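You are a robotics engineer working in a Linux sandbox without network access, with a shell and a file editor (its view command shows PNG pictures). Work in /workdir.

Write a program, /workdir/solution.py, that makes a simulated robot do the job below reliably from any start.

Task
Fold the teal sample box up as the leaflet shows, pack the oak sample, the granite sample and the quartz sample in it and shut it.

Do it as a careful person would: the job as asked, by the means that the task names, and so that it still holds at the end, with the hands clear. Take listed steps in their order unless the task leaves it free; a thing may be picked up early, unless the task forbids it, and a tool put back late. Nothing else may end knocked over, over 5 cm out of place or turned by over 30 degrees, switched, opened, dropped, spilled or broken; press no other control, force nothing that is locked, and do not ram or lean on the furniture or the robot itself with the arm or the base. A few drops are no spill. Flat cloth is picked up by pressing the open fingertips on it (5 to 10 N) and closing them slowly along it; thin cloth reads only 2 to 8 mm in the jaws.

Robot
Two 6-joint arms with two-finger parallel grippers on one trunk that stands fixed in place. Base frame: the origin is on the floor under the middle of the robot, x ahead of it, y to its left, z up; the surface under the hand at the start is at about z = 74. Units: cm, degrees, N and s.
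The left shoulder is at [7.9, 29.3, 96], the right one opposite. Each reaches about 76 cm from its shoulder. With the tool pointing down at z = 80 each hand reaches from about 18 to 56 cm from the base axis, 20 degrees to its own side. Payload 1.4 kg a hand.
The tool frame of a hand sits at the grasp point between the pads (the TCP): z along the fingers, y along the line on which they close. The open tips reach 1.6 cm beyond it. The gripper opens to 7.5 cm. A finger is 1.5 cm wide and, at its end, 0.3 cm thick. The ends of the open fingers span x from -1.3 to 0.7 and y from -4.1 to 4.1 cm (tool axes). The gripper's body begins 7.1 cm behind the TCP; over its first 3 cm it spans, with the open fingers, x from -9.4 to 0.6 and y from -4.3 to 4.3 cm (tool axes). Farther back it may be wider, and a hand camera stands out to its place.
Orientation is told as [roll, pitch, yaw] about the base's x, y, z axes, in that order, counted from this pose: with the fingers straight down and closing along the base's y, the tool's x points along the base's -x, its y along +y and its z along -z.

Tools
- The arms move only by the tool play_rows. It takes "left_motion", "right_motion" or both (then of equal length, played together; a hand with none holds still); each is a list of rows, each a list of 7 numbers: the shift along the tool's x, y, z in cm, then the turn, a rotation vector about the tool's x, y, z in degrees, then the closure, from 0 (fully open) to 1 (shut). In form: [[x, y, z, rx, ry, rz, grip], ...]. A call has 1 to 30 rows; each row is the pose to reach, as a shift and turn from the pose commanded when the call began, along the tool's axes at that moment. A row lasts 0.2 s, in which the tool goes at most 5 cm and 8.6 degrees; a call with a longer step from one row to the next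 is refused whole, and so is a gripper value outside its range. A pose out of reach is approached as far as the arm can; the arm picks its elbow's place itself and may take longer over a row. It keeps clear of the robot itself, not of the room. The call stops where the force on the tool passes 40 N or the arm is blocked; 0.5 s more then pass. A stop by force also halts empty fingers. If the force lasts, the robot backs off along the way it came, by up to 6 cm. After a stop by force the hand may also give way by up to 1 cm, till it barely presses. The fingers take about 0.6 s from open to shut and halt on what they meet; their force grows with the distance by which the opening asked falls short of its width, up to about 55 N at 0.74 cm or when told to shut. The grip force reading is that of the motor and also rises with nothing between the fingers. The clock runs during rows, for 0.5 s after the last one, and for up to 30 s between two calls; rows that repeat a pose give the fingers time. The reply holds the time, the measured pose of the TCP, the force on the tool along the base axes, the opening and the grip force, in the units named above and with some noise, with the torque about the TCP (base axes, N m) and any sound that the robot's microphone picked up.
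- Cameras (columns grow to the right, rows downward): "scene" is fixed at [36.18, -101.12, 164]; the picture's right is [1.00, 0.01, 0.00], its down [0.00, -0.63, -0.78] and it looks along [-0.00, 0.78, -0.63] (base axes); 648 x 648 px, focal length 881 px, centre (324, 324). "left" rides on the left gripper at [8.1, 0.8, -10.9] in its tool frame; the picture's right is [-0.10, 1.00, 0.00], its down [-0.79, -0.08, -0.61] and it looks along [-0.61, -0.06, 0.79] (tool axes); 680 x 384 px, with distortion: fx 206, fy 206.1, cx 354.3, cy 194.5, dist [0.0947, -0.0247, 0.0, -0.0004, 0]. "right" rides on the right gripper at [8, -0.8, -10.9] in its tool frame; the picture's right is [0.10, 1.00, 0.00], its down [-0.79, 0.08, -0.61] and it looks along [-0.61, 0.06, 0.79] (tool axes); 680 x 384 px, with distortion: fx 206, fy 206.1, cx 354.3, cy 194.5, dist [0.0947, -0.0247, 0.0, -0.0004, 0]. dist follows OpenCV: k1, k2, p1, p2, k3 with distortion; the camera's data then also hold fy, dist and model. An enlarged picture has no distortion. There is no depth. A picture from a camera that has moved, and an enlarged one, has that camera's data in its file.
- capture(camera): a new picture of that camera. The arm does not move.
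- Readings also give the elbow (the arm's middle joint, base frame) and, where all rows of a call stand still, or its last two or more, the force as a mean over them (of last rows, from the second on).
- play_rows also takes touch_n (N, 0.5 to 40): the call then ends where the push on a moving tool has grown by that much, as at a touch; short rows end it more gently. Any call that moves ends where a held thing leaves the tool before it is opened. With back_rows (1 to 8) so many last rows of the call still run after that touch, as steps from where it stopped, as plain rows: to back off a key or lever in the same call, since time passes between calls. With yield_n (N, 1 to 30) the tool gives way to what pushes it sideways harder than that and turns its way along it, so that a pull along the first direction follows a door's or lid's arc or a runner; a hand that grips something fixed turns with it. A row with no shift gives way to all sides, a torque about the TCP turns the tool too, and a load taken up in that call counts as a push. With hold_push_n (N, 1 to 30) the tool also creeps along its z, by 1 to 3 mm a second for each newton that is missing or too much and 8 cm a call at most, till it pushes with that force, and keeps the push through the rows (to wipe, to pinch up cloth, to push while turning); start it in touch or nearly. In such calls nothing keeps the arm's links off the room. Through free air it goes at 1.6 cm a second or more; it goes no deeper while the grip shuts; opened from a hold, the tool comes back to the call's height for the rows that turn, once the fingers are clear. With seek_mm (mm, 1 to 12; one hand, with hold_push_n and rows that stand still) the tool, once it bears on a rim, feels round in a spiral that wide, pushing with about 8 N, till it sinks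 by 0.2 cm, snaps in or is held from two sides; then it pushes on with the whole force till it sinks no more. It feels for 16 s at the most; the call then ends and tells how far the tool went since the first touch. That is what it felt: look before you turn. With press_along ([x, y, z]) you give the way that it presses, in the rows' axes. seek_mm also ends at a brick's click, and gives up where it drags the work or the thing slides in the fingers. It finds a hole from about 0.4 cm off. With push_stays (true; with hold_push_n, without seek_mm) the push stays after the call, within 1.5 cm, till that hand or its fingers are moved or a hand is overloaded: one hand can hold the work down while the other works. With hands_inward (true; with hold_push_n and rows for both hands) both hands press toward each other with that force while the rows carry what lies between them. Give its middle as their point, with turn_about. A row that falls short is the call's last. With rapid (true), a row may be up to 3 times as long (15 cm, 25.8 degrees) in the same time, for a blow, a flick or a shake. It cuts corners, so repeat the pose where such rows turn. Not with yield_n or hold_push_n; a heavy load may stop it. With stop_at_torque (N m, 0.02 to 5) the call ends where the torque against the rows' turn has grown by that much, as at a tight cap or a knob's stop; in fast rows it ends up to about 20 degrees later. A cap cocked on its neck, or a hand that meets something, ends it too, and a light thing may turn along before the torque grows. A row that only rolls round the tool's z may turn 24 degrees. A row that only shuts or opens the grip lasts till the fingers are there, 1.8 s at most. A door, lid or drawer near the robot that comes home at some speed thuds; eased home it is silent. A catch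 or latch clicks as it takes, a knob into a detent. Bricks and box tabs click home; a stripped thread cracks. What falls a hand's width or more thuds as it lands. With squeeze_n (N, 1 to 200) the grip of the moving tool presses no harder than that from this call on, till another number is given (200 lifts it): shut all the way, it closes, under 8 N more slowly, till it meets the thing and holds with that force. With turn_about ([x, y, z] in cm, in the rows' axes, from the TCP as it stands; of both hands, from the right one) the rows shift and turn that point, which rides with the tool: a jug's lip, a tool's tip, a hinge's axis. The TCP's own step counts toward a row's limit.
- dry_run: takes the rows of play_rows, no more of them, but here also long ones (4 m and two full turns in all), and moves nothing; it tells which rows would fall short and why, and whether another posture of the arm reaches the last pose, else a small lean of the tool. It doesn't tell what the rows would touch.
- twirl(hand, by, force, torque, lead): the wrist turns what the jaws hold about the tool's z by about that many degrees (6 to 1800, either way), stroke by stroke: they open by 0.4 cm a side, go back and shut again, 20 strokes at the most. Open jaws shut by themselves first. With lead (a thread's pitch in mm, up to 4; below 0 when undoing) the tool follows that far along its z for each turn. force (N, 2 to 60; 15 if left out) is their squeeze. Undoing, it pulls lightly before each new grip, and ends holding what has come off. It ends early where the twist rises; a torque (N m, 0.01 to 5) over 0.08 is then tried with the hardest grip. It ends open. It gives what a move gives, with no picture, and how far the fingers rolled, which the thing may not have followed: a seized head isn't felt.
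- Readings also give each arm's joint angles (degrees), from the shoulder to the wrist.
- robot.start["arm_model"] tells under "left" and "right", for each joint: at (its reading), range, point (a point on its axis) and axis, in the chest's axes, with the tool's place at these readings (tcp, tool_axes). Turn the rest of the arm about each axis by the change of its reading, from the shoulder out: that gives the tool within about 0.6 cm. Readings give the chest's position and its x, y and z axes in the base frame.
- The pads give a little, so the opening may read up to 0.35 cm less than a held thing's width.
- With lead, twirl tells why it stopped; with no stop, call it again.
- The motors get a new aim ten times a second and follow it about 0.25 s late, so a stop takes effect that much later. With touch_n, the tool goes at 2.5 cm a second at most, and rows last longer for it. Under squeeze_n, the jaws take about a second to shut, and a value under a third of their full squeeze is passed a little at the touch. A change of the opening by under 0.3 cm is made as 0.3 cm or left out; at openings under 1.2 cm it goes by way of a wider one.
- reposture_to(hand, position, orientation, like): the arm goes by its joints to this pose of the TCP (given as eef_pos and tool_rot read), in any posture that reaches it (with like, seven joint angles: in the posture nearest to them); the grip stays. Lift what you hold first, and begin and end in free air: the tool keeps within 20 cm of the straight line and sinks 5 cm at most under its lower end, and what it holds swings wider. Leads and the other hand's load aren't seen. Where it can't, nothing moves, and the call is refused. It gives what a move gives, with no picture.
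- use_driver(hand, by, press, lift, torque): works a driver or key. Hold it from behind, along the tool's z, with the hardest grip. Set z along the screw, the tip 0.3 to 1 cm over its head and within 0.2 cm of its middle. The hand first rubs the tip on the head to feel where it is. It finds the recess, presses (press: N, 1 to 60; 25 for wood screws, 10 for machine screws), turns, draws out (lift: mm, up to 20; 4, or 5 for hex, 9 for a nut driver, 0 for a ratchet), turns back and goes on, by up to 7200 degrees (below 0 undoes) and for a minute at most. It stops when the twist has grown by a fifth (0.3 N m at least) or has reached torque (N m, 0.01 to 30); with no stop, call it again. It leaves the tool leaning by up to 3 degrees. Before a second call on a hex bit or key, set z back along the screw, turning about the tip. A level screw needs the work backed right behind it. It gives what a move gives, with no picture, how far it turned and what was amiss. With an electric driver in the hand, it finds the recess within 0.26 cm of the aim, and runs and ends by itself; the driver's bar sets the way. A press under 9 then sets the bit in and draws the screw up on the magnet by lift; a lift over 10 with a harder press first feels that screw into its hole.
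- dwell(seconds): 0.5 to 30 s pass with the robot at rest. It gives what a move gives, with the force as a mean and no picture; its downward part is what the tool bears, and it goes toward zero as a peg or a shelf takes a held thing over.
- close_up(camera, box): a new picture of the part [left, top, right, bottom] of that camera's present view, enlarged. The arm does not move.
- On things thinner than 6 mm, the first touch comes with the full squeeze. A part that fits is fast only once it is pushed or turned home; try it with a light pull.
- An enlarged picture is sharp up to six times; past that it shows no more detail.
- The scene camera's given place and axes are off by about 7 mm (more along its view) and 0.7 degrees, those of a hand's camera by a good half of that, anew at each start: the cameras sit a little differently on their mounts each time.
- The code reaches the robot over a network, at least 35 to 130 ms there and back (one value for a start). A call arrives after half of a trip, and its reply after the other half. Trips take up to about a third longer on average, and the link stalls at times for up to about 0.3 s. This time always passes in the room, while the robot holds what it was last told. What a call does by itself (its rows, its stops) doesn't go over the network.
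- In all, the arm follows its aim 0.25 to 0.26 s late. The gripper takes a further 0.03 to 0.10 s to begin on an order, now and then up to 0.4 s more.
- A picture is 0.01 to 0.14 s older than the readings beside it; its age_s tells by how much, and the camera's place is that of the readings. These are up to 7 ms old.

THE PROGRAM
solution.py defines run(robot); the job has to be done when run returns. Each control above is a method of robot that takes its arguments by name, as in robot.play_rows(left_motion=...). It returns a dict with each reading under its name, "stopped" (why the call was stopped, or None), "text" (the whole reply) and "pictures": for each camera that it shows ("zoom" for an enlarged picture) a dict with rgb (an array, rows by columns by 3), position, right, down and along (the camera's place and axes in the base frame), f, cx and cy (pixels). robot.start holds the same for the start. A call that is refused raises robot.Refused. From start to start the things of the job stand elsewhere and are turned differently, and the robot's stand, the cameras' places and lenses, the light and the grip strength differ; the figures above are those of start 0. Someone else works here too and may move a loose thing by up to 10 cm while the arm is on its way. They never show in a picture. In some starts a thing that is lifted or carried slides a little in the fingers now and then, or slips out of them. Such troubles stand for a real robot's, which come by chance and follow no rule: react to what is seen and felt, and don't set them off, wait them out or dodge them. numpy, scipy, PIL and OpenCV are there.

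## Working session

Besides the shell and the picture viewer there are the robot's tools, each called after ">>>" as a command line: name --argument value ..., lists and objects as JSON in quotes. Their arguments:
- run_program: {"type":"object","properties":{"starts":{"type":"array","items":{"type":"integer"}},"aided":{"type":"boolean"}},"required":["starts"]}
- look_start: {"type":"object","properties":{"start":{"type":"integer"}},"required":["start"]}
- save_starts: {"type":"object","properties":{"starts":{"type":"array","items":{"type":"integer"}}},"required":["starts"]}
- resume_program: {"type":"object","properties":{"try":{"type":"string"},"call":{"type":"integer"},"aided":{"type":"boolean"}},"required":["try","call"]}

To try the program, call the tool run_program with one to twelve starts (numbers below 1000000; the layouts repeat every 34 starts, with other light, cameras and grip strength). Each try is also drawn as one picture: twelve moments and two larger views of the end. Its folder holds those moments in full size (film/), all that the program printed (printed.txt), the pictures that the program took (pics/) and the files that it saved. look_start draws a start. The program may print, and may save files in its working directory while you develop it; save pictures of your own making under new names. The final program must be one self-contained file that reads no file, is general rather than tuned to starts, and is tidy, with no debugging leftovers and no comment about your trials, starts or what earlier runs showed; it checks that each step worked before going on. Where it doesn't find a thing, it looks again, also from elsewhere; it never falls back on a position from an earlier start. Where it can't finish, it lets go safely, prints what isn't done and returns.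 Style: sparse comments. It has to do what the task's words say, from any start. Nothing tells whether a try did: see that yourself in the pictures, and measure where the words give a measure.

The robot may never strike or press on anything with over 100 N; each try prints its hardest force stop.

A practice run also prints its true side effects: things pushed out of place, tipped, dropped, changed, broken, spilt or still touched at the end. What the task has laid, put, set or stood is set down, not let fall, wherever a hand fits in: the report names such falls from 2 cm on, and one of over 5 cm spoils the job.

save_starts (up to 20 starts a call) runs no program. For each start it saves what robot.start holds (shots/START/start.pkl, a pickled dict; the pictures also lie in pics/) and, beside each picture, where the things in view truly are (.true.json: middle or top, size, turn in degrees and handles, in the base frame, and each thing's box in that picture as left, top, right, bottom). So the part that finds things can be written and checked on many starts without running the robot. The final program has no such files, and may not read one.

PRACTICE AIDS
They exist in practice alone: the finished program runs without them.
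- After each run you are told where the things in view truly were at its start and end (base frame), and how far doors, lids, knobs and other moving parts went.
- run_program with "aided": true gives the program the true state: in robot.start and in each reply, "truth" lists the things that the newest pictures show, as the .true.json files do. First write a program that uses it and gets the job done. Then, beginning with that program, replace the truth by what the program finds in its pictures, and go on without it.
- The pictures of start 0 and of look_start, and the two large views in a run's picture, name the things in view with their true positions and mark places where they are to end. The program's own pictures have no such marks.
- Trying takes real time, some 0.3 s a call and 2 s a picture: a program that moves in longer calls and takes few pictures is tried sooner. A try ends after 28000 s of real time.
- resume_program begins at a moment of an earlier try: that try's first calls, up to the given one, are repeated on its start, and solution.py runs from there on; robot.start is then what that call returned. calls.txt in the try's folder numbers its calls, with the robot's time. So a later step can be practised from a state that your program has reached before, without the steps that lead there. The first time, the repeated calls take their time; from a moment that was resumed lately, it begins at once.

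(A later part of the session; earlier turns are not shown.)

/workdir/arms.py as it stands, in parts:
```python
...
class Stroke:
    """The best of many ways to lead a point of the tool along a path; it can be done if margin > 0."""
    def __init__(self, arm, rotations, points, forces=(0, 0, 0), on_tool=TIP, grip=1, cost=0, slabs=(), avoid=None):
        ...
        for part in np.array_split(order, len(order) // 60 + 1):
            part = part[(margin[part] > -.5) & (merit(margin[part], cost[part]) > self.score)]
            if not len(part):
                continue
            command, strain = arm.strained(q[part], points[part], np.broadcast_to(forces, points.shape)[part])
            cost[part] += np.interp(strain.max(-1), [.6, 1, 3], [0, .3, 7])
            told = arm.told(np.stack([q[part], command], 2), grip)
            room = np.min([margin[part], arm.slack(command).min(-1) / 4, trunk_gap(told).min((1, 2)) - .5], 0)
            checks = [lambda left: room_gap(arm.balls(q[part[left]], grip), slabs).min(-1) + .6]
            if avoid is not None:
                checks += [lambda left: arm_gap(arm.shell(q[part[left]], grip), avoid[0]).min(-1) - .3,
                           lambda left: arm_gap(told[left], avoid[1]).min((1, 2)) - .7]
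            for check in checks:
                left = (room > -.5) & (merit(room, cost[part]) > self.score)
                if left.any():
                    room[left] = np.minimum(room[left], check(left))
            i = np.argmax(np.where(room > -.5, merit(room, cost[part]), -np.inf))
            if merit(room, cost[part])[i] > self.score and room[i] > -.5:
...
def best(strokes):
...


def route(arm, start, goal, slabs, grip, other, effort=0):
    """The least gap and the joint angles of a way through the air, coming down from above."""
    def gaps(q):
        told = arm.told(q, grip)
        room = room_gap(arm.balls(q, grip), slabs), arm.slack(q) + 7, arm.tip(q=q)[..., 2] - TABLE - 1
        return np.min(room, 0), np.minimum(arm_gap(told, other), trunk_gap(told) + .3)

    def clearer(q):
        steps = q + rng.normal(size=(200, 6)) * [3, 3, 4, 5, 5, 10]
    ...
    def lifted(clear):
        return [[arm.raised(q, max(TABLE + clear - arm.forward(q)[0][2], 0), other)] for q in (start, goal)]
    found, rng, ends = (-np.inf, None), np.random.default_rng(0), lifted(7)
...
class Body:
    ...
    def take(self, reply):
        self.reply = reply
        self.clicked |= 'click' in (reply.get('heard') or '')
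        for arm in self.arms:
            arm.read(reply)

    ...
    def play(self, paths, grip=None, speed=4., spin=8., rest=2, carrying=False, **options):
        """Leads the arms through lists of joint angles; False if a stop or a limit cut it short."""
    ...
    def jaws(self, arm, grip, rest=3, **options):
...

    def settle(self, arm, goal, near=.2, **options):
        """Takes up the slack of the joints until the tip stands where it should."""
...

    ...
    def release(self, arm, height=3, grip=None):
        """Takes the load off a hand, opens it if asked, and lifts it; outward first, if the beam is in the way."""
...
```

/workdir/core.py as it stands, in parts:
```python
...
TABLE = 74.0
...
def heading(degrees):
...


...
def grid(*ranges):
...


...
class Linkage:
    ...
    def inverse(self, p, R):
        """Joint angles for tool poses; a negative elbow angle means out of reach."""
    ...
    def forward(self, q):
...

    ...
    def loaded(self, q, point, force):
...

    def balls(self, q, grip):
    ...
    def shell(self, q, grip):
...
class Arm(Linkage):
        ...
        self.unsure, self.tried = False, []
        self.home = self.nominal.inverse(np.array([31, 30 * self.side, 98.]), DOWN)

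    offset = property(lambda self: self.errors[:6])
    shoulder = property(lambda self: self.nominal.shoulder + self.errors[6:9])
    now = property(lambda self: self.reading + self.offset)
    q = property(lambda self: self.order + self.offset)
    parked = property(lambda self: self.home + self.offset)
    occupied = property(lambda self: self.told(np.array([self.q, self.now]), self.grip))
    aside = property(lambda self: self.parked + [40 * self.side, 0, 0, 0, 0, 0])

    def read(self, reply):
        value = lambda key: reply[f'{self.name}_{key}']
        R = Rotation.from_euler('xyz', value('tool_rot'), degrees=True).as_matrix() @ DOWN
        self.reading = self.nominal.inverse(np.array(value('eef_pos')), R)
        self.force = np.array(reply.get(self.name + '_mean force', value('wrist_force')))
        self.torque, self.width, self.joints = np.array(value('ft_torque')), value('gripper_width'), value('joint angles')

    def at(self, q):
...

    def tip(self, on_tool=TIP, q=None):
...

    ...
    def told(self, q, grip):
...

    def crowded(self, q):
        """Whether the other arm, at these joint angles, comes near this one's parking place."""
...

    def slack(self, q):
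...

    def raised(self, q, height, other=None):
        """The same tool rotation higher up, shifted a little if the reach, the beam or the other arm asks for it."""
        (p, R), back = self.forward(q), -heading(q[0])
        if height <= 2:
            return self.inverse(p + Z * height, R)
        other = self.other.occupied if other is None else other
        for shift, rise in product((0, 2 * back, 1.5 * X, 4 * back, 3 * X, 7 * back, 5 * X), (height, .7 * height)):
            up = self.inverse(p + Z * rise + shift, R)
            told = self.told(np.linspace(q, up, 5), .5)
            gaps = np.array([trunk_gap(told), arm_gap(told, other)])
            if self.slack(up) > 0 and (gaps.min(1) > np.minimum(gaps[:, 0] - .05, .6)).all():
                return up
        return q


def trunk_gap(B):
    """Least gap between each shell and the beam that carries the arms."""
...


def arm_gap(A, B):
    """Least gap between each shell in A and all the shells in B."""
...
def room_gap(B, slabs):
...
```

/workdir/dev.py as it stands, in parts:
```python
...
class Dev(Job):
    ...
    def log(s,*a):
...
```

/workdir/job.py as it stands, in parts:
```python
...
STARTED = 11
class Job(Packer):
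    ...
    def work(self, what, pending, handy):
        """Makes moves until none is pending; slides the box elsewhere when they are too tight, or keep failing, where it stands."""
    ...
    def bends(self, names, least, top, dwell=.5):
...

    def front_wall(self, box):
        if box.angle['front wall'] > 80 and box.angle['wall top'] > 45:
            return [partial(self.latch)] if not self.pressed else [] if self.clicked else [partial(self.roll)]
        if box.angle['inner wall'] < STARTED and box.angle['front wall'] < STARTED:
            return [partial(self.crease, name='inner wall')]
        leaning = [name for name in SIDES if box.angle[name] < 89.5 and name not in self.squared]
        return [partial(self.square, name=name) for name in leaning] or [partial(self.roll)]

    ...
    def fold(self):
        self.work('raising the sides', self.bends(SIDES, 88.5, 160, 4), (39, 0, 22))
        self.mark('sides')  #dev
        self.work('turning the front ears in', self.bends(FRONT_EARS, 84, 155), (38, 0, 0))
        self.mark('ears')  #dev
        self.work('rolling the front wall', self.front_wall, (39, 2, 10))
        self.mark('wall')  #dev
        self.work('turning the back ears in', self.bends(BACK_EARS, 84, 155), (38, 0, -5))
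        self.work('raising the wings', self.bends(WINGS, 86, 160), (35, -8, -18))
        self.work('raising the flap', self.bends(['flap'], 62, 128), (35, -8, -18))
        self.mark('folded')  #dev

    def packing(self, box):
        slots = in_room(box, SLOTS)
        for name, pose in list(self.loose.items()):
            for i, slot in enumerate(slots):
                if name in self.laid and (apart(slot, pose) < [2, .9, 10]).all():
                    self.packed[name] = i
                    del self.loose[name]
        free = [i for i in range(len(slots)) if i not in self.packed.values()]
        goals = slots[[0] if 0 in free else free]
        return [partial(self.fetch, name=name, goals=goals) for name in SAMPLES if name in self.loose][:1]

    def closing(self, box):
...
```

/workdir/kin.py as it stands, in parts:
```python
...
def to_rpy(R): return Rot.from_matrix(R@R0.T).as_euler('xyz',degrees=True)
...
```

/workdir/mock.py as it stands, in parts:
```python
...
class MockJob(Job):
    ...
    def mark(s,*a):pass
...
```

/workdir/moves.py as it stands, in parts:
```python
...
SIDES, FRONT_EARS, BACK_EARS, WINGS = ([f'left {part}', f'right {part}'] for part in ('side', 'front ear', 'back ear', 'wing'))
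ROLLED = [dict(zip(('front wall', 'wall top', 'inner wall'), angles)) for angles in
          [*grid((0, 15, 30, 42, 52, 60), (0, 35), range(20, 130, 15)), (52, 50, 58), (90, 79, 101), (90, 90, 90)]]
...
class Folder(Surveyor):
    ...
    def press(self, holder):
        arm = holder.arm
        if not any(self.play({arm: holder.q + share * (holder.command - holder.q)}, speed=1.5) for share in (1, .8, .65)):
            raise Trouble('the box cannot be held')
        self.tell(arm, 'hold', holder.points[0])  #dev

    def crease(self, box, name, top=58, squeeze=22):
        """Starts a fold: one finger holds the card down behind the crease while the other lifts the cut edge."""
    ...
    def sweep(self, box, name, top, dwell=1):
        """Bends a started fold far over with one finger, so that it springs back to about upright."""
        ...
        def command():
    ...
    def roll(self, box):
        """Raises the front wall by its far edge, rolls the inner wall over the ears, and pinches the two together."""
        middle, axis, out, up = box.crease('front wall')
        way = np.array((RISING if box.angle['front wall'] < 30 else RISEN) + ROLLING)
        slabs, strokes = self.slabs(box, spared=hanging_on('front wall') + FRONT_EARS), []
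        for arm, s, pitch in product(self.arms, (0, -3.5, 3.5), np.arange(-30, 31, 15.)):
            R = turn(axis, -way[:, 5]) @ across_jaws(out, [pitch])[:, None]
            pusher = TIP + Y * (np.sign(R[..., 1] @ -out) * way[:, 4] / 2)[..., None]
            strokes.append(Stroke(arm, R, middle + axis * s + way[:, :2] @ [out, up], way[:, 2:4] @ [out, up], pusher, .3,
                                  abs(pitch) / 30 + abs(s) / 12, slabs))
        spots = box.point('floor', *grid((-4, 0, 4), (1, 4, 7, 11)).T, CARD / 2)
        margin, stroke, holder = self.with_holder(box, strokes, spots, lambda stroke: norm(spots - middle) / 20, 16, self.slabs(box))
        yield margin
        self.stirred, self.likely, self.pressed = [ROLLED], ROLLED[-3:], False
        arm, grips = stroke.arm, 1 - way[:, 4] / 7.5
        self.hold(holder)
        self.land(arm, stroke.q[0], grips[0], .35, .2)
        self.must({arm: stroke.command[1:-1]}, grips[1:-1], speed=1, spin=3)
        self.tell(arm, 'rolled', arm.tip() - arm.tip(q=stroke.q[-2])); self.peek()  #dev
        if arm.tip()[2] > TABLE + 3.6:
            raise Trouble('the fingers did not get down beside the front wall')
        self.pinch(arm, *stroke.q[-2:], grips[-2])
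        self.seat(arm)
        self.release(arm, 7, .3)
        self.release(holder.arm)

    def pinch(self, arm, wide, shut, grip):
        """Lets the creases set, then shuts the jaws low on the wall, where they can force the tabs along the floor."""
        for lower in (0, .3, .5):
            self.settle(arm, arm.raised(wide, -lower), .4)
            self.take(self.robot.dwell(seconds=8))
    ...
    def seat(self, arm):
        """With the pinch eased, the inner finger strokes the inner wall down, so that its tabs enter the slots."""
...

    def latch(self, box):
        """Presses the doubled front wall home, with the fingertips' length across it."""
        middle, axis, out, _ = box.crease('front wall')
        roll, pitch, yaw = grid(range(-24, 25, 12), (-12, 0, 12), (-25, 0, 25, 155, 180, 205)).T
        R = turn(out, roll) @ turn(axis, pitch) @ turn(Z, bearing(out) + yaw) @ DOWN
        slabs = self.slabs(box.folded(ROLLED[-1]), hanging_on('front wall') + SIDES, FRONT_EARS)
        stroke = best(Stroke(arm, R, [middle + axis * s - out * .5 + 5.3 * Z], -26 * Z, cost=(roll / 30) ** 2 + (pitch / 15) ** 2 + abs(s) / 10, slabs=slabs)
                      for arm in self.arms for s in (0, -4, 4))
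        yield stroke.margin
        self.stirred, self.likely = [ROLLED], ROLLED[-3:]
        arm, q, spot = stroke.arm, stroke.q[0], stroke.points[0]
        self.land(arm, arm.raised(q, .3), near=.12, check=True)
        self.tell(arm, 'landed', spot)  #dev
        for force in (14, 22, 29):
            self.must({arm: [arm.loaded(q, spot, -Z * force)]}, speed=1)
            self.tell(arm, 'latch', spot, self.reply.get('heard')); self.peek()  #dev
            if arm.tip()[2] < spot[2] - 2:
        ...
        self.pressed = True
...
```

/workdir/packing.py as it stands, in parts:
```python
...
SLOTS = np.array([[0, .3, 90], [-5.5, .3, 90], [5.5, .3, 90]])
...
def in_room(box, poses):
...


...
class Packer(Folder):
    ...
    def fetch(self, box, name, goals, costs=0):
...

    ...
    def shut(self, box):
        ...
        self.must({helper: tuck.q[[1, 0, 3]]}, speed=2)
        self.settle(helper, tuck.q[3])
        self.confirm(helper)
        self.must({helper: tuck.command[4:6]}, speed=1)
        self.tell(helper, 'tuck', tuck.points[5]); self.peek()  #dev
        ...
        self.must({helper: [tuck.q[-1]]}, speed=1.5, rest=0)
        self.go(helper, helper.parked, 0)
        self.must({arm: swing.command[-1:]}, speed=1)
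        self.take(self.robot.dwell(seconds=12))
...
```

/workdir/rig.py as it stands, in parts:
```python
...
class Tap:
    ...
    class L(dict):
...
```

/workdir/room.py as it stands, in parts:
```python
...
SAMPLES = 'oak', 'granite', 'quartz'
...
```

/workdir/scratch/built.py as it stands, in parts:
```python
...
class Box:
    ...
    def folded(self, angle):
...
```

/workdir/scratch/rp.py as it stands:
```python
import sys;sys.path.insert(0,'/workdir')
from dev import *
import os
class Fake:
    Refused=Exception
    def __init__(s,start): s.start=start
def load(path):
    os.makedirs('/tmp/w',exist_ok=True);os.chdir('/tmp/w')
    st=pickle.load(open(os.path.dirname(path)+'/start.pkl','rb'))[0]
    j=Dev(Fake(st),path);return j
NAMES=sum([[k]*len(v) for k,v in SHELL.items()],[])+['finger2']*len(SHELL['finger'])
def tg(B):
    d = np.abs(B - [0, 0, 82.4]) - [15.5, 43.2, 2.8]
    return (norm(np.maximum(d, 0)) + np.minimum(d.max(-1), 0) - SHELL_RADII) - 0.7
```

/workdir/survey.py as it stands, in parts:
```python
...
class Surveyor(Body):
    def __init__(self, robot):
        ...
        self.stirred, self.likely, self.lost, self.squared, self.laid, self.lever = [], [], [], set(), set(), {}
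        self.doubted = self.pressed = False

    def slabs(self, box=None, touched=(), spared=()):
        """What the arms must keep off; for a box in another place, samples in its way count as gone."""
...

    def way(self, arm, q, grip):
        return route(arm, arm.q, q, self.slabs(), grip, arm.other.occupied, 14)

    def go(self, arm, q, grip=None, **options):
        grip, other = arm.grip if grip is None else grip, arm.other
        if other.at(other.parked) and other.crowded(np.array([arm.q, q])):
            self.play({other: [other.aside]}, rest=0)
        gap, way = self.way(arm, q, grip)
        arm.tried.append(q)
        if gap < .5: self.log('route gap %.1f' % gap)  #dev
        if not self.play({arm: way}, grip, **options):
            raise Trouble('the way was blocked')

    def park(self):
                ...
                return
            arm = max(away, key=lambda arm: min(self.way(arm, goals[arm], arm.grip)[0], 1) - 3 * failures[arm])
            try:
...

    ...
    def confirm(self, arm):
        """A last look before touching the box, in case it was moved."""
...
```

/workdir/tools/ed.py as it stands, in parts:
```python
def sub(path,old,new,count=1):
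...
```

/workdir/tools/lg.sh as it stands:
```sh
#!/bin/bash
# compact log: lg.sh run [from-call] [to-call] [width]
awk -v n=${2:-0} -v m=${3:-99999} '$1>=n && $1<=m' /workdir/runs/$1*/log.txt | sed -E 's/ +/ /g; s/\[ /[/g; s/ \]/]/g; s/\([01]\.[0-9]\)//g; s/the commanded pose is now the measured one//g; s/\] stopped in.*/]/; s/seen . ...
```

View /workdir/scratch/o.png

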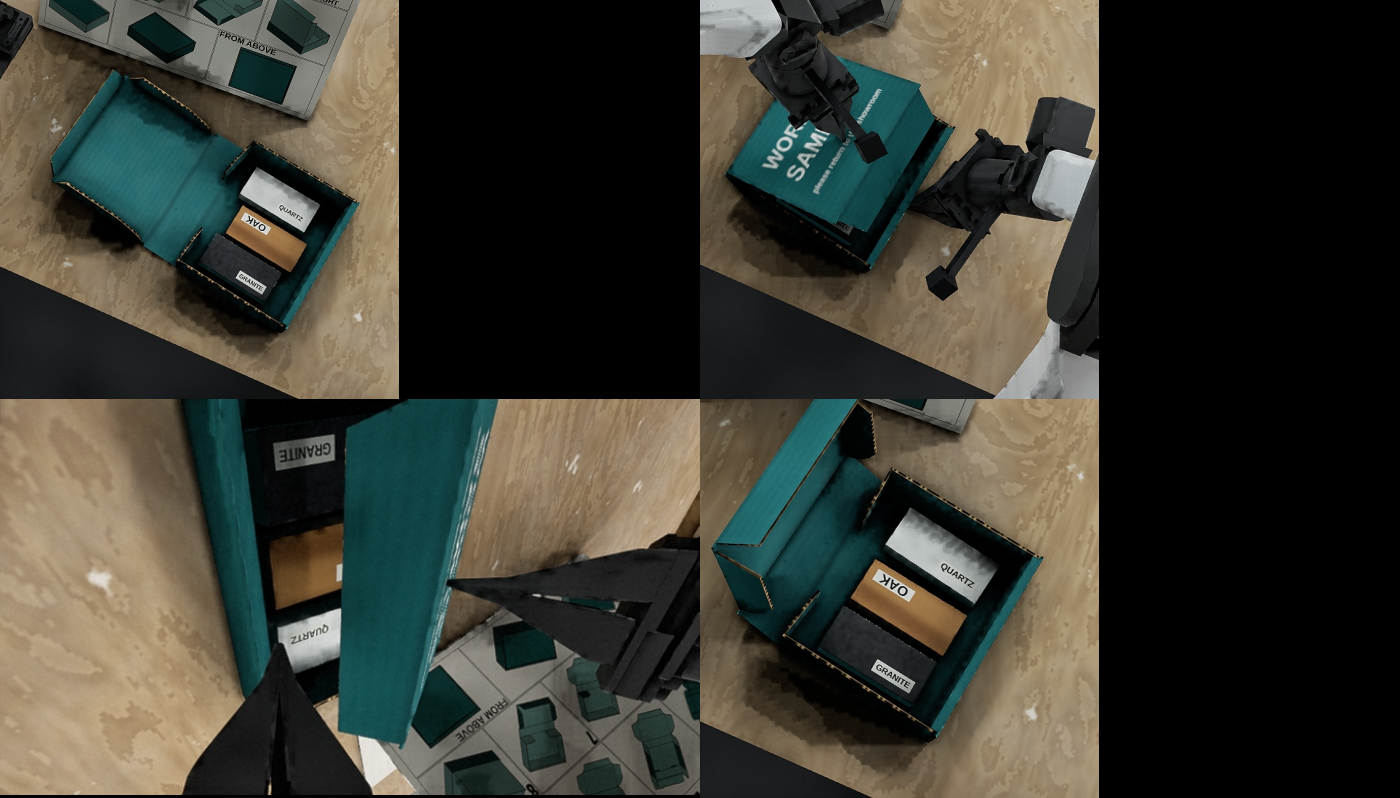

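```bash
cd /workdir; awk '$1>=690 && $1<=990' runs/094_start118/log.txt | sed -E 's/ +/ /g; s/\[ /[/g; s/ \]/]/g; s/seen.*TRUE/seen/; s/ls [0-9]+ rs [0-9]+ lfe [0-9]+ rfe [0-9]+//g; s/fw [0-9]+ wt [0-9]+ iw [0-9]+//g' | grep "seen\| > \|!!\|trouble\|hold\|grip" | cut -c1-170
```

```text
694 seen [36.8 -2.9 2.]  lbe 95 rbe -42 
694 > tuck_ear right back ear
701 hold l tip [31.7 14.3 74.] rpy [0. 19. 76.] F [1.1 -1.3 17.8] w 7.50 [31.7 14. 74.3]
704 hold l tip [31.7 14.3 74.] rpy [0. 19. 76.] F [0.8 -0.6 18.8] w 7.50
719 seen [36.8 -3. 2.]  lbe 95 rbe 93 
719 > crease right wing
747 seen [35.8 -3.7 5.]  lbe 94 rbe 93  rw 26
747 > sweep right wing
755 hold r tip [27.8 13.7 74.2] rpy [-0. -15. 90.] F [-0.1 1.1 17.2] w 0.00 [27.9 13.8 74.3]
779 seen [35.8 -3.7 5.]  lbe 94 rbe 93  rw 96
779 > crease left wing
787 !! ['stopped in row 3 (left hand): the force on the tool passed its limit at 50 N (the readings are from after the stop); the commanded pose is now the measured one']
807 seen [41.7 -2.4 17.]  lbe 95 rbe 93  rw 96
807 > crease left wing
830 seen [42.1 -2.6 14.]  lbe 95 rbe 92  lw 26 rw 96
830 > sweep left wing
837 hold r tip [39.9 12.3 74.1] rpy [24. -35. 82.] F [0.6 0.5 17.7] w 0.00 [40. 12.5 74.3]
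838 !! ["left hand out of reach, approached as far as the arm can: row 11 (row 11: the arm would meet the robot's body; short by 0.5 cm and 2.0 degrees)"] None [1.0, -0.7
838 trouble: the way was blocked
852 seen [42.1 -2.6 14.]  lbe 95 rbe 92  lw 26 rw 96
852 > sweep left wing
863 !! ['stopped in row 3 (right hand): the arm was blocked (hand on something outside); the commanded pose is now the measured one'] stopped in row 3 (right hand): the a
866 hold r tip [36.3 11.9 74.4] rpy [36. 14. 9.] F [-6.9 -0.8 25.3] w 0.00 [36.1 11.5 74.3]
867 !! ["left hand out of reach, approached as far as the arm can: row 11 (row 11: the arm would meet the robot's body; short by 0.6 cm and 2.0 degrees)"] None [1.9, -0.5
867 trouble: the way was blocked
882 seen [42.2 -1.1 15.]  lbe 94 rbe 77  bw 2 lw 26 rw 96
882 > slide left side
889 grip l tip [32.9 -3.6 76.8] rpy [-3. -1. -75.] F [0.5 -0.4 1.] w 0.25 [32.6 -3.3 76.3]
904 seen [35.5 -7.2 -10.]  lbe 94 rbe 77  lw 26 rw 96
904 > sweep left wing
911 hold l tip [45. 15.8 73.8] rpy [1. 14. 90.] F [-0.1 -0.2 18.2] w 0.00 [45.2 15.5 74.3]
935 seen [35.5 -7.2 -10.]  lbe 94 rbe 77  lw 96 rw 96
935 > crease flap
959 seen [35.5 -9.1 -10.]  lbe 94 rbe 77  lw 96 rw 96 f 25
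959 > sweep flap
966 hold r tip [39.4 5.1 73.8] rpy [-1. 0. -30.] F [0.2 0.5 17.] w 0.00 [39.6 5.4 74.3]
986 seen [35.5 -9.1 -10.]  lbe 94 rbe 77  lw 96 rw 96 f 66
```

```bash
cd /workdir; cat runs/094_start119/printed.txt | cut -c1-1500; grep -n -B3 -A1 "cut short" runs/094_start119/log.txt | sed -E 's/ +/ /g' | cut -c1-260; grep -h "!!" runs/094_start1{02,12,18,19,32,33}/log.txt | grep -v "robot's body\|left the tool" | sed -E 's/ +/ /g' | cut -c1-220 | head -20
```

```text
<study@53> cr-ls=25 sw-ls=93 [a move was cut short] ca-o [the oak sample is not where it was] ca-o (36,9,173) cr-rs=24 sw-ls=91 [the oak sample is not where it was] ca-o ca-o (39,15,165) [the way was blocked] sw-rs=24 [the way was blocked] sw-rs=24 (36,15,158) sw-rs=88 sw-rs=96 <sides@413> (34,-3,173) tu-lfe=94 (36,9,158) (38,11,163) tu-rfe=92 <ears@523> cr-iw=22 [a move was cut short] ro- ro- la- <wall@631> tu-lbe=95 (38,3,156) [the way was blocked] tu-rbe=-20 [the way was blocked] tu-rbe=-20 (36,-6,170) [the way was blocked] tu-rbe=-19 [the way was blocked] tu-rbe=-18 [the way was blocked] tu-rbe=-19 (37,6,170) [the way was blocked] tu-rbe=-20 [the way was blocked] tu-rbe=-20 tu-rbe=94 (32,8,175) cr-lw=26 sw-lw=95 (35,8,182) cr-rw=27 [the way was blocked] sw-rw=26 [the way was blocked] sw-rw=27 (34,14,183) [the way was blocked] sw-rw=28 [the way was blocked] sw-rw=29 [the way was blocked] sw-rw=29 (35,2,183) [the way was blocked] sw-rw=25 [the way was blocked] sw-rw=25 [the way was blocked] sw-rw=25 [the way was blocked] sw-rw=26 (31,8,190) [the way was blocked] sw-rw=27 [the way was blocked] sw-rw=26 [the way was blocked] sw-rw=26 (35,5,183) [the way was blocked] sw-rw=26 [the way was blocked] sw-rw=26 [the way was blocked] sw-rw=26 FAILED: raising the wings
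30-110 glance 1.47 oak [33.4 31.3 91. ] [0.1 0. 1.8] [33.1, 30.7, 75.0]
31-112 grip l tip [33.2 31.3 74.6] rpy [ -0. -0. -87.] F [-0.3 0. 0.9] w 4.53 [33.4 31.2 74.7]
32-113 !! ['stopped in row 7 (left hand): the held thing left the tool; the commanded pose is now the measured one'] stopped in row 7 (left hand): the held thing left the tool; the commanded pose is now the measured one [-1.1, -0.2, -0.1] [1.1, 0.3, -0.2]
33:114 trouble: a move was cut short
34-125 seen 0.75 [ 29.2 0.3 167.5] ls 93(0.9) lfe -42(0.7) lbe -42(1.0) TRUE [ 28.8 -0.2 167. ] ls 93 lfe -42 lbe -42
--
188-547 confirm 0.61 [-0.1 0. -0.1]
189-551 hold r tip [35.8 6. 74.2] rpy [ 8. 12. -59.] F [ 0.1 0.3 16.4] w 0.00 [35.7 6.4 74.3]
190-556 !! ['stopped in row 5 (left hand): the force on the tool passed its limit at 40 N (the readings are from after the stop); the commanded pose is now the measured one'] stopped in row 5 (left hand): the force on the tool passed its limit at 40 N (the rea
191:556 trouble: a move was cut short
192-571 seen 0.79 [ 36.5 9.5 164.5] ls 92(0.9) rs 91(0.8) lfe 93(0.7) rfe 82(1.0) lbe -19(1.0) rbe -46(0.1) iw 24(1.0) TRUE [ 36.1 8.9 164. ] ls 91 rs 91 lfe 94 rfe 83 lbe -19 rbe -20 iw 22
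338 !! ['heard: click, click'] None [0.4, -0.7, 14.2] [1.6, 1.2, 18.1]
456 !! ['stopped in row 6 (left hand): the arm was blocked (hand on something outside); the commanded pose is now the measured one'] stopped in row 6 (left hand): the arm was blocked (hand on something outside); the comm
513 !! ['stopped in row 6 (left hand): the arm was blocked (hand on something outside); the commanded pose is now the measured one'] stopped in row 6 (left hand): the arm was blocked (hand on something outside); the comm
413 !! ['heard: click, click'] None [1.4, 0.1, 16.8] [1.2, -0.3, 16.9]
484 !! ['heard: click, click'] None [0.4, -1.0, 15.8] [0.0, 0.1, 14.4]
787 !! ['stopped in row 3 (left hand): the force on the tool passed its limit at 50 N (the readings are from after the stop); the commanded pose is now the measured one'] stopped in row 3 (left hand): the force on the to
863 !! ['stopped in row 3 (right hand): the arm was blocked (hand on something outside); the commanded pose is now the measured one'] stopped in row 3 (right hand): the arm was blocked (hand on something outside); the co
556 !! ['stopped in row 5 (left hand): the force on the tool passed its limit at 40 N (the readings are from after the stop); the commanded pose is now the measured one'] stopped in row 5 (left hand): the force on the to
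596 !! ['heard: click, click'] None [1.6, -0.6, 15.8] [0.4, -0.4, 15.5]
926 !! ['stopped in row 6 (right hand): the arm was blocked (hand on something outside); the commanded pose is now the measured one'] stopped in row 6 (right hand): the arm was blocked (hand on something outside); the co
125 !! ['stopped in row 9 (left hand): the arm was blocked (hand on something outside); the commanded pose is now the measured one'] stopped in row 9 (left hand): the arm was blocked (hand on something outside); the comm
452 !! ['heard: click, click'] None [0.4, -0.6, 14.6] [1.9, 1.6, 16.1]
```

```bash
cd /workdir; bash tools/lg.sh 094_start118 779 790 230; bash tools/lg.sh 094_start119 540 558 230; bash tools/lg.sh 094_start112 445 460 230; bash tools/lg.sh 094_start132 105 128 230;  bash tools/lg.sh 094_start119 110 215 200 | grep -v "gate\|tip"
```

```text
779 seen TRUE [35.8 -3.7 5.] ls 89 rs 92 lfe 90 rfe 90 lbe 94 rbe 93 fw 89 wt 92 iw 87 rw 96
779 raising the wings [('crease', 'left wing')] [0.9]
787 !! ['stopped in row 3 (left hand): the force on the tool passed its limit at 50 N (the readings are from after the stop); ']
788 landed l tip [23.6 15. 74.8] rpy [3. 26. -84.] F [-0.7 1.6 5.8] w 7.50 [0.1 0.1 0.4]
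544 seen TRUE [36.4 9.7 164.] ls 91 rs 91 lfe 94 rfe 83 lbe -19 rbe -20 iw 22
544 rolling the front wall [('roll', None)] [1.2]
551 hold r tip [35.8 6. 74.2] rpy [8. 12. -59.] F [0.1 0.3 16.4] w 0.00 [35.7 6.4 74.3]
556 !! ['stopped in row 5 (left hand): the force on the tool passed its limit at 40 N (the readings are from after the stop); ']
556 trouble: a move was cut short
450 seen TRUE [41.3 0.4 -167.] ls 92 rs 91 lfe 90 rfe 90 lbe -18 rbe -11 fw 89 wt 92 iw 88
450 turning the back ears in [('tuck_ear', 'left back ear'), ('tuck_ear', 'right back ear')] [-1. 0.8]
457 hold l tip [45.4 2.5 74.] rpy [0. -10. 15.] F [0.3 -0.4 18.9] w 7.48 [45.4 2.4 74.3]
460 swept r tip [34.4 -5.9 76.4] rpy [12. 5. -8.] F [2.1 -0.5 0.8] w 0.00 [35.7 -5.6 76.2] [4.7 -1. 0.1]
460 hold l tip [45.4 2.5 74.] rpy [0. -10. 15.] F [0.6 -0.6 19.2] w 7.48
109 seen TRUE [51.8 8.4 15.] ls 94 lfe -43 lbe -43
109 raising the sides [('crease', 'right side')] [1.3]
119 landed l tip [61.2 16.7 74.2] rpy [2. 15. 106.] F [-1.9 -0. 0.6] w 7.47 [-0. -0. -0.1]
124 bear l tip [60.7 16.7 73.2] rpy [3. 14. 106.] F [3.2 1.8 17.4] w 7.46 [-0.4 -0. -1.] [-0.4 -0. -1.4] cop -1.4
125 !! ['stopped in row 9 (left hand): the arm was blocked (hand on something outside); ']
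125 clamp l tip [62.3 16.9 74.2] rpy [0. 16. 107.] F [5. 1.6 16.4] w 3.44 0.0
125 trouble: a finger slid
110 glance 1.47 oak [33.4 31.3 91.] [0.1 0. 1.8] [33.1, 30.7, 75.0]
113 !! ['stopped in row 7 (left hand): the held thing left the tool; ']
114 trouble: a move was cut short
125 seen TRUE [28.8 -0.2 167.] ls 93 lfe -42 lbe -42
141 samples {'oak': ((1.503551230897358), ([32.6, 31.3, 93.]))} leaflet [49.5 -0.6 -8.4] edge 15.8
141 aside oak [32.6 31.3 93.]
141 bring [36. 9. 173.] left side ['oak']
144 glance 1.14 oak [30.9 39. 94.4] [7.8 1.2 1.3] [30.9, 39.9, 75.0]
144 trouble: the oak sample is not where it was
154 seen TRUE [28.8 -0.2 167.] ls 93 lfe -42 lbe -42
154 aside oak [30.9 39. 94.4]
154 bring [36. 9. 173.] left side []
176 seen TRUE [35.3 8.5 173.] ls 92 lfe -42 lbe -42
176 raising the sides [('crease', 'right side')] [1.]
202 seen TRUE [35.9 8. 172.] ls 92 rs 21 lfe -42 lbe -42
202 raising the sides [('sweep', 'left side'), ('sweep', 'right side')] [2. 0.3]
```

```bash
cd /workdir/scratch; cat > b2.py <<'EOF'
from rp import *
j=load('/workdir/runs/094_start118/c779.pkl')
g=j.crease(j.box,'left wing');print(next(g));L=g.gi_frame.f_locals;st=L['stroke'];arm=st.arm
for q in (arm.raised(st.q[0],1.5),st.q[0]):
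  for nm,B in (('told',arm.told(q,0)),('true',arm.shell(q,0))):
    t=tg(B);print(nm,t.min().round(2),NAMES[t.argmin()],B[t.argmin()])
  b=arm.balls(q,0);print('room',room_gap(b,j.slabs()),[(round(float(room_gap(b,[s])),1),s[0]) for s in j.slabs() if room_gap(b,[s])<2],'low',(b[:,2]-RADII).min())
print(j.edge,st.q[0],arm.errors)
j=load('/workdir/runs/094_start118/c852.pkl')
g=j.sweep(j.box,'left wing',160);print(next(g));L=g.gi_frame.f_locals;st=L['holder'];arm=st.arm
for q in (st.q[0],st.command[0]):
  b=arm.balls(q,1);print('room',room_gap(b,j.slabs()),[(round(float(room_gap(b,[s])),1),s[0]) for s in j.slabs() if room_gap(b,[s])<2],st.margin,q)
EOF
python b2.py; cd ..; sed -n '779,789p' runs/094_start118/calls.txt; for r in 088_start44 089_start70 089_start71 090_start120 094_start102 094_start112; do grep -A14 -m1 "> shut" runs/$r/log.txt | grep "confirm" | tr '\n' ' '; echo; done
```

```text
0.9137380062162259
told 1.22 finger2 [17.8 11.8 83. ]
true 0.77 finger2 [17.4 11.9 82.6]
room 0.8026235008833118 [(0.8, array([28. ,  3.2, 76.7]))] low 75.66632169139501
told 1.23 finger2 [17.8 11.8 81.5]
true 0.77 finger2 [17.4 11.9 81.1]
room 0.8042760588200408 [(1.0, array([62.3, 11.1, 87.3])), (1.0, array([40.5, 51.2, 75. ])), (1.0, array([ 28.4, -37.7,  75. ])), (1.0, array([ 51.9, -32.1,  75. ])), (1.0, array([25.8, -4.5, 76.6])), (1.0, array([44.9, -2.8, 76.6])), (1.0, array([ 29.5, -12.3,  76.7])), (1.0, array([ 42.6, -10.2,  76.6])), (0.8, array([28. ,  3.2, 76.7])), (1.0, array([41.4,  4.5, 76.6])), (1.0, array([ 36.1, -11.8,  76.6])), (1.0, array([ 36.1, -11.6,  79.1])), (1.0, array([ 36.1, -11.2,  76.8])), (1.0, array([42.5, 18.1, 76.2]))] low 74.16632169139504
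15.75 [-54.9  41.8 100.   59.2 -14.1  27. ] [-0.1 -0.2  1.  -2.4 -0.8  2.3 -0.7 -0.2  0.1 -0.7 -0.1  0.4  0.1 -0.2  0. ]
1.1197219737149104
room 1.1034861461232737 [(1.1, array([62.3, 11.1, 87.3])), (1.1, array([40.5, 51.2, 75. ])), (1.1, array([ 28.4, -37.7,  75. ])), (1.1, array([ 51.9, -32.1,  75. ])), (1.1, array([32.4, -4.8, 76.6])), (1.1, array([50.9, -0.3, 76.6])), (1.1, array([ 37.3, -12. ,  76.6])), (1.1, array([49.7, -7.9, 76.5])), (1.1, array([33.3,  3.1, 76.6])), (1.1, array([46.3,  6.5, 76.5])), (1.1, array([ 43.6, -10.5,  76.6])), (1.1, array([ 43.6, -10.3,  79.1])), (1.1, array([43.5, -9.8, 76.8])), (1.1, array([25.9, 15.2, 75. ])), (1.1, array([45.3, 20. , 76.2]))] 1.3091017252376012 [ 42.3  73.5  30.2  65.4 -40.8 -43.6]
room -6.089381668732372 [(-6.1, array([62.3, 11.1, 87.3])), (-6.1, array([40.5, 51.2, 75. ])), (-6.1, array([ 28.4, -37.7,  75. ])), (-6.1, array([ 51.9, -32.1,  75. ])), (-6.1, array([32.4, -4.8, 76.6])), (-6.1, array([50.9, -0.3, 76.6])), (-6.1, array([ 37.3, -12. ,  76.6])), (-6.1, array([49.7, -7.9, 76.5])), (-6.1, array([33.3,  3.1, 76.6])), (-6.1, array([46.3,  6.5, 76.5])), (-6.1, array([ 43.6, -10.5,  76.6])), (-6.1, array([ 43.6, -10.3,  79.1])), (-6.1, array([43.5, -9.8, 76.8])), (-6.1, array([25.9, 15.2, 75. ])), (-6.1, array([45.3, 20. , 76.2]))] 1.3091017252376012 [ 42.3  80.5  33.7  66.7 -30.5 -45.2]
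779 1207.4 s close_up
780 1212.4 s play_rows
781 1212.4 s close_up
782 1212.5 s close_up
783 1213.7 s play_rows
784 1215.1 s play_rows
785 1216.2 s play_rows
786 1217.4 s play_rows
787 1218.3 s play_rows
788 1219.7 s play_rows
789 1222.2 s play_rows
1085 confirm 0.59 [-0.1 -0.   0.2] 1094 confirm 0.74 [-0.1  0.   0.3] 
831 confirm 0.57 [-0.1  0.  -0.1] 840 confirm 0.38 [-0.  -0.3 -0.2] 
787 confirm 0.69 [-0.2 -0.1 -0.1] 796 confirm 0.72 [-0.2  0.   0.1] 
912 confirm 0.75 [-0.1 -0.2 -0.2] 921 confirm 0.70 [-0.1 -0.2 -0. ] 
766 confirm 0.64 [-0.1  0.1 -0.1] 775 confirm 0.67 [ 0.2 -0.4 -0.8] 
1037 confirm 0.71 [-0.1 -0.2 -0. ] 1047 confirm 0.32 [0.4 0.3 2. ] 
```

```bash
cd /workdir; cat tools/ed.py
python - <<'EOF'
import sys;sys.path.insert(0,'tools')
from ed import sub
sub('core.py',"""    occupied = property(lambda self: self.told(np.array([self.q, self.now]), self.grip))
""","""    closure = property(lambda self: min(self.grip, 1 - self.width / 7.5))
    occupied = property(lambda self: self.told(np.array([self.q, self.now]), self.closure))
""")
sub('core.py','''    def raised(self, q, height, other=None):
        """The same tool rotation higher up, shifted a little if the reach, the beam or the other arm asks for it."""
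        (p, R), back = self.forward(q), -heading(q[0])
        if height <= 2:
            return self.inverse(p + Z * height, R)
        other = self.other.occupied if other is None else other
        for shift, rise in product((0, 2 * back, 1.5 * X, 4 * back, 3 * X, 7 * back, 5 * X), (height, .7 * height)):
            up = self.inverse(p + Z * rise + shift, R)
            told = self.told(np.linspace(q, up, 5), .5)
            gaps = np.array([trunk_gap(told), arm_gap(told, other)])
''','''    def gaps(self, q, grip, other):
        """To the beam, as told and as it truly stands, and to the other arm."""
        told = self.told(q, grip)
        return np.array([trunk_gap(told), trunk_gap(self.shell(q, grip)) + .2, arm_gap(told, other)])

    def raised(self, q, height, grip=None, other=None):
        """The same tool rotation higher up, shifted a little if the reach, the beam or the other arm asks for it."""
        (p, R), back = self.forward(q), -heading(q[0])
        if height <= 2:
            return self.inverse(p + Z * height, R)
        grip, other = self.closure if grip is None else grip, self.other.occupied if other is None else other
        for shift, rise in product((0, 2 * back, 1.5 * X, 4 * back, 3 * X, 7 * back, 5 * X), (height, .7 * height)):
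            up = self.inverse(p + Z * rise + shift, R)
            gaps = self.gaps(np.linspace(q, up, 5), grip, other)
''')
sub('arms.py',"""            checks = [lambda left: room_gap(arm.balls(q[part[left]], grip), slabs).min(-1) + .6]
""","""            checks = [lambda left: room_gap(arm.balls(q[part[left]], grip), slabs).min(-1) + .6,
                      lambda left: trunk_gap(arm.shell(q[part[left]], grip)).min(-1) - .2]
""")
sub('arms.py',"""        told = arm.told(q, grip)
        room = room_gap(arm.balls(q, grip), slabs), arm.slack(q) + 7, arm.tip(q=q)[..., 2] - TABLE - 1
        return np.min(room, 0), np.minimum(arm_gap(told, other), trunk_gap(told) + .3)
""","""        room = room_gap(arm.balls(q, grip), slabs), arm.slack(q) + 7, arm.tip(q=q)[..., 2] - TABLE - 1
        *beam, apart = arm.gaps(q, grip, other)
        return np.min(room, 0), np.minimum(apart, np.min(beam, 0) + .3)
""")
sub('arms.py',"max(TABLE + clear - arm.forward(q)[0][2], 0), other)","max(TABLE + clear - arm.forward(q)[0][2], 0), grip, other)")
sub('survey.py',"""    def way(self, arm, q, grip):
        return route(arm, arm.q, q, self.slabs(), grip, arm.other.occupied, 14)

    def go(self, arm, q, grip=None, **options):
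        grip, other = arm.grip if grip is None else grip, arm.other
        if other.at(other.parked) and other.crowded(np.array([arm.q, q])):
            self.play({other: [other.aside]}, rest=0)
        gap, way = self.way(arm, q, grip)
        arm.tried.append(q)
        if gap < .5: self.log('route gap %.1f' % gap)  #dev
        if not self.play({arm: way}, grip, **options):
""","""    def way(self, arm, q):
        return route(arm, arm.q, q, self.slabs(), arm.closure, arm.other.occupied, 14)

    def go(self, arm, q, grip=None, **options):
        other = arm.other
        if other.at(other.parked) and other.crowded(np.array([arm.q, q])):
            self.play({other: [other.aside]}, rest=0)
        if grip not in (None, arm.grip):
            self.jaws(arm, grip, **options)
        gap, way = self.way(arm, q)
        arm.tried.append(q)
        if gap < .5: self.log('route gap %.1f' % gap)  #dev
        if not self.play({arm: way}, **options):
""")
sub('survey.py',"self.way(arm, goals[arm], arm.grip)[0]","self.way(arm, goals[arm])[0]")
sub('survey.py',"        self.doubted = self.pressed = False\n","        self.doubted = self.pressed = False\n        self.holder = None\n")
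sub('moves.py',"""        arm = holder.arm
        if not any(""","""        arm = self.holder = holder.arm
        if not any(""")
sub('job.py',"""        for arm in self.arms:
            if not arm.at(arm.parked) and""","""        for arm in sorted(self.arms, key=lambda arm: arm is self.holder):
            if not arm.at(arm.parked) and""")
sub('job.py',"""        goals = slots[[0] if 0 in free else free]
        return [partial(self.fetch, name=name, goals=goals) for name in SAMPLES if name in self.loose][:1]
""","""        return [partial(self.pack, name=name, slots=[0] if 0 in free else free) for name in SAMPLES if name in self.loose][:1]

    def pack(self, box, name, slots):
        return self.fetch(box, name, in_room(box, SLOTS[slots]))
""")
sub('job.py',"""        if box.angle['inner wall'] < STARTED and""","""        if box.angle['front wall'] < STARTED and (ears := self.bends(FRONT_EARS, 84, 155)(box)):
            return ears
        if box.angle['inner wall'] < STARTED and""")
sub('job.py',"""        self.mark('folded')  #dev
""","""        self.work('turning the back ears in again', self.bends(BACK_EARS, 85, 155), (38, 0, -5))
        self.mark('folded')  #dev
""")
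sub('packing.py',"""        self.settle(helper, tuck.q[3])
        self.confirm(helper)
""","""        self.settle(helper, tuck.q[3])
""")
sub('packing.py',"        self.go(helper, helper.parked, 0)\n","        self.go(helper, helper.parked)\n")
# roll: second hand presses the top if the tabs did not click
sub('moves.py',"""        self.seat(arm)
        self.release(arm, 7, .3)
        self.release(holder.arm)
""","""        self.seat(arm)
        self.release(holder.arm)
        self.box = box.folded(ROLLED[-2])
        if not self.clicked and next(help_out := self.latch(self.box, arm)) > 0:
            next(help_out, None)
        self.pressed = False
        self.release(arm, 7, .3)
""")
sub('moves.py',"""        self.stirred, self.likely, self.pressed = [ROLLED], ROLLED[-3:], False
""","""        self.stirred, self.likely, self.clicked = [ROLLED], ROLLED[-3:], False
""")
sub('moves.py',"""    def latch(self, box):
""","""    def latch(self, box, pinching=None):
""")
sub('moves.py',"""        stroke = best(Stroke(arm, R, [middle + axis * s - out * .5 + 5.3 * Z], -26 * Z, cost=(roll / 30) ** 2 + (pitch / 15) ** 2 + abs(s) / 10, slabs=slabs)
                      for arm in self.arms for s in (0, -4, 4))
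""","""        cost, avoid = (roll / 30) ** 2 + (pitch / 15) ** 2, pinching and (pinching.shell(pinching.now, 1), pinching.occupied)
        stroke = best(Stroke(arm, R, [middle + axis * s - out * .5 + 5.3 * Z], -26 * Z, cost=cost + abs(s) / 10, slabs=slabs, avoid=avoid)
                      for arm in self.arms if arm is not pinching for s in (0, -4, 4, -7.5, 7.5))
""")
sub('moves.py',"grid(range(-24, 25, 12), (-12, 0, 12)","grid(range(-36, 37, 12), (-12, 0, 12)")
EOF
cat > scratch/b3.py <<'EOF'
from rp import *
import glob
for run,c in (('094_start132',402),('094_start132',440),('094_start132',586),('094_start133',423),('094_start102',314),('094_start112',392),('094_start118',462),('094_start119',571),('090_start120',374)):
    j=load(f'/workdir/runs/{run}/c{c}.pkl')
    g=j.roll(j.box);mg=next(g);L=g.gi_frame.f_locals;st,h=L['stroke'],L['holder'];arm=st.arm
    m,axis,out,up=j.box.crease('front wall')
    arm.reading=st.q[-1]-arm.offset;arm.order=arm.loaded(st.q[-1],st.points[-1],-24*Z)-arm.offset;arm.grip=1;arm.width=.9
    g2=j.latch(j.box.folded(ROLLED[-2]),arm);m2=next(g2);s2=g2.gi_frame.f_locals['stroke']
    print(run,j.box.pose,'%.1f'%mg,arm.name,'s',((st.points[-1]-m)@axis).round(1),to_rpy(st.R[-1]).round(0),'latch %.1f'%m2,*([((s2.points[0]-m)@axis).round(1),to_rpy(s2.R[0]).round(0)] if m2>-.5 else []))
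EOF
cd scratch; python b3.py
```

```text
def sub(path,old,new,count=1):
    s=open(path).read();assert old in s,(path,old);open(path,'w').write(s.replace(old,new,count))
def between(path,a,b,new):
    s=open(path).read();i=s.index(a);j=s.index(b,i) if b else len(s);open(path,'w').write(s[:i]+new+s[j:])
094_start132 [40.6  2.5 -8.6] 0.9 right s -0.0 [  0. -15.  -9.] latch -1.0
094_start132 [40.5  2.5 -8.6] 2.2 right s 0.0 [ 0.  0. -9.] latch -0.4 0.0 [  30.   24. -113.]
094_start132 [38.8  2.2 17.1] 2.1 right s 0.0 [ 0. -0. 17.] latch -1.0
094_start133 [40.1  0.8  7.7] 1.2 right s 0.0 [  0. -30.   8.] latch -1.0
094_start102 [37.7 -1.2  0.4] 1.2 right s -0.0 [  0. -30.   0.] latch -1.0
094_start112 [ 41.7   0.5 193.4] 0.9 left s -0.0 [  0. -15.  13.] latch -0.5 -7.5 [-33. -14.  83.]
094_start118 [36.2  1.9  1.6] 0.9 right s -0.0 [  0. -15.   2.] latch -1.0
094_start119 [ 36.5   9.5 164.5] 1.2 left s -0.0 [ -0. -30. -15.] latch -1.0
090_start120 [40.8 -0.1 -1. ] 1.2 right s -0.0 [  0. -30.  -1.] latch -1.0
```

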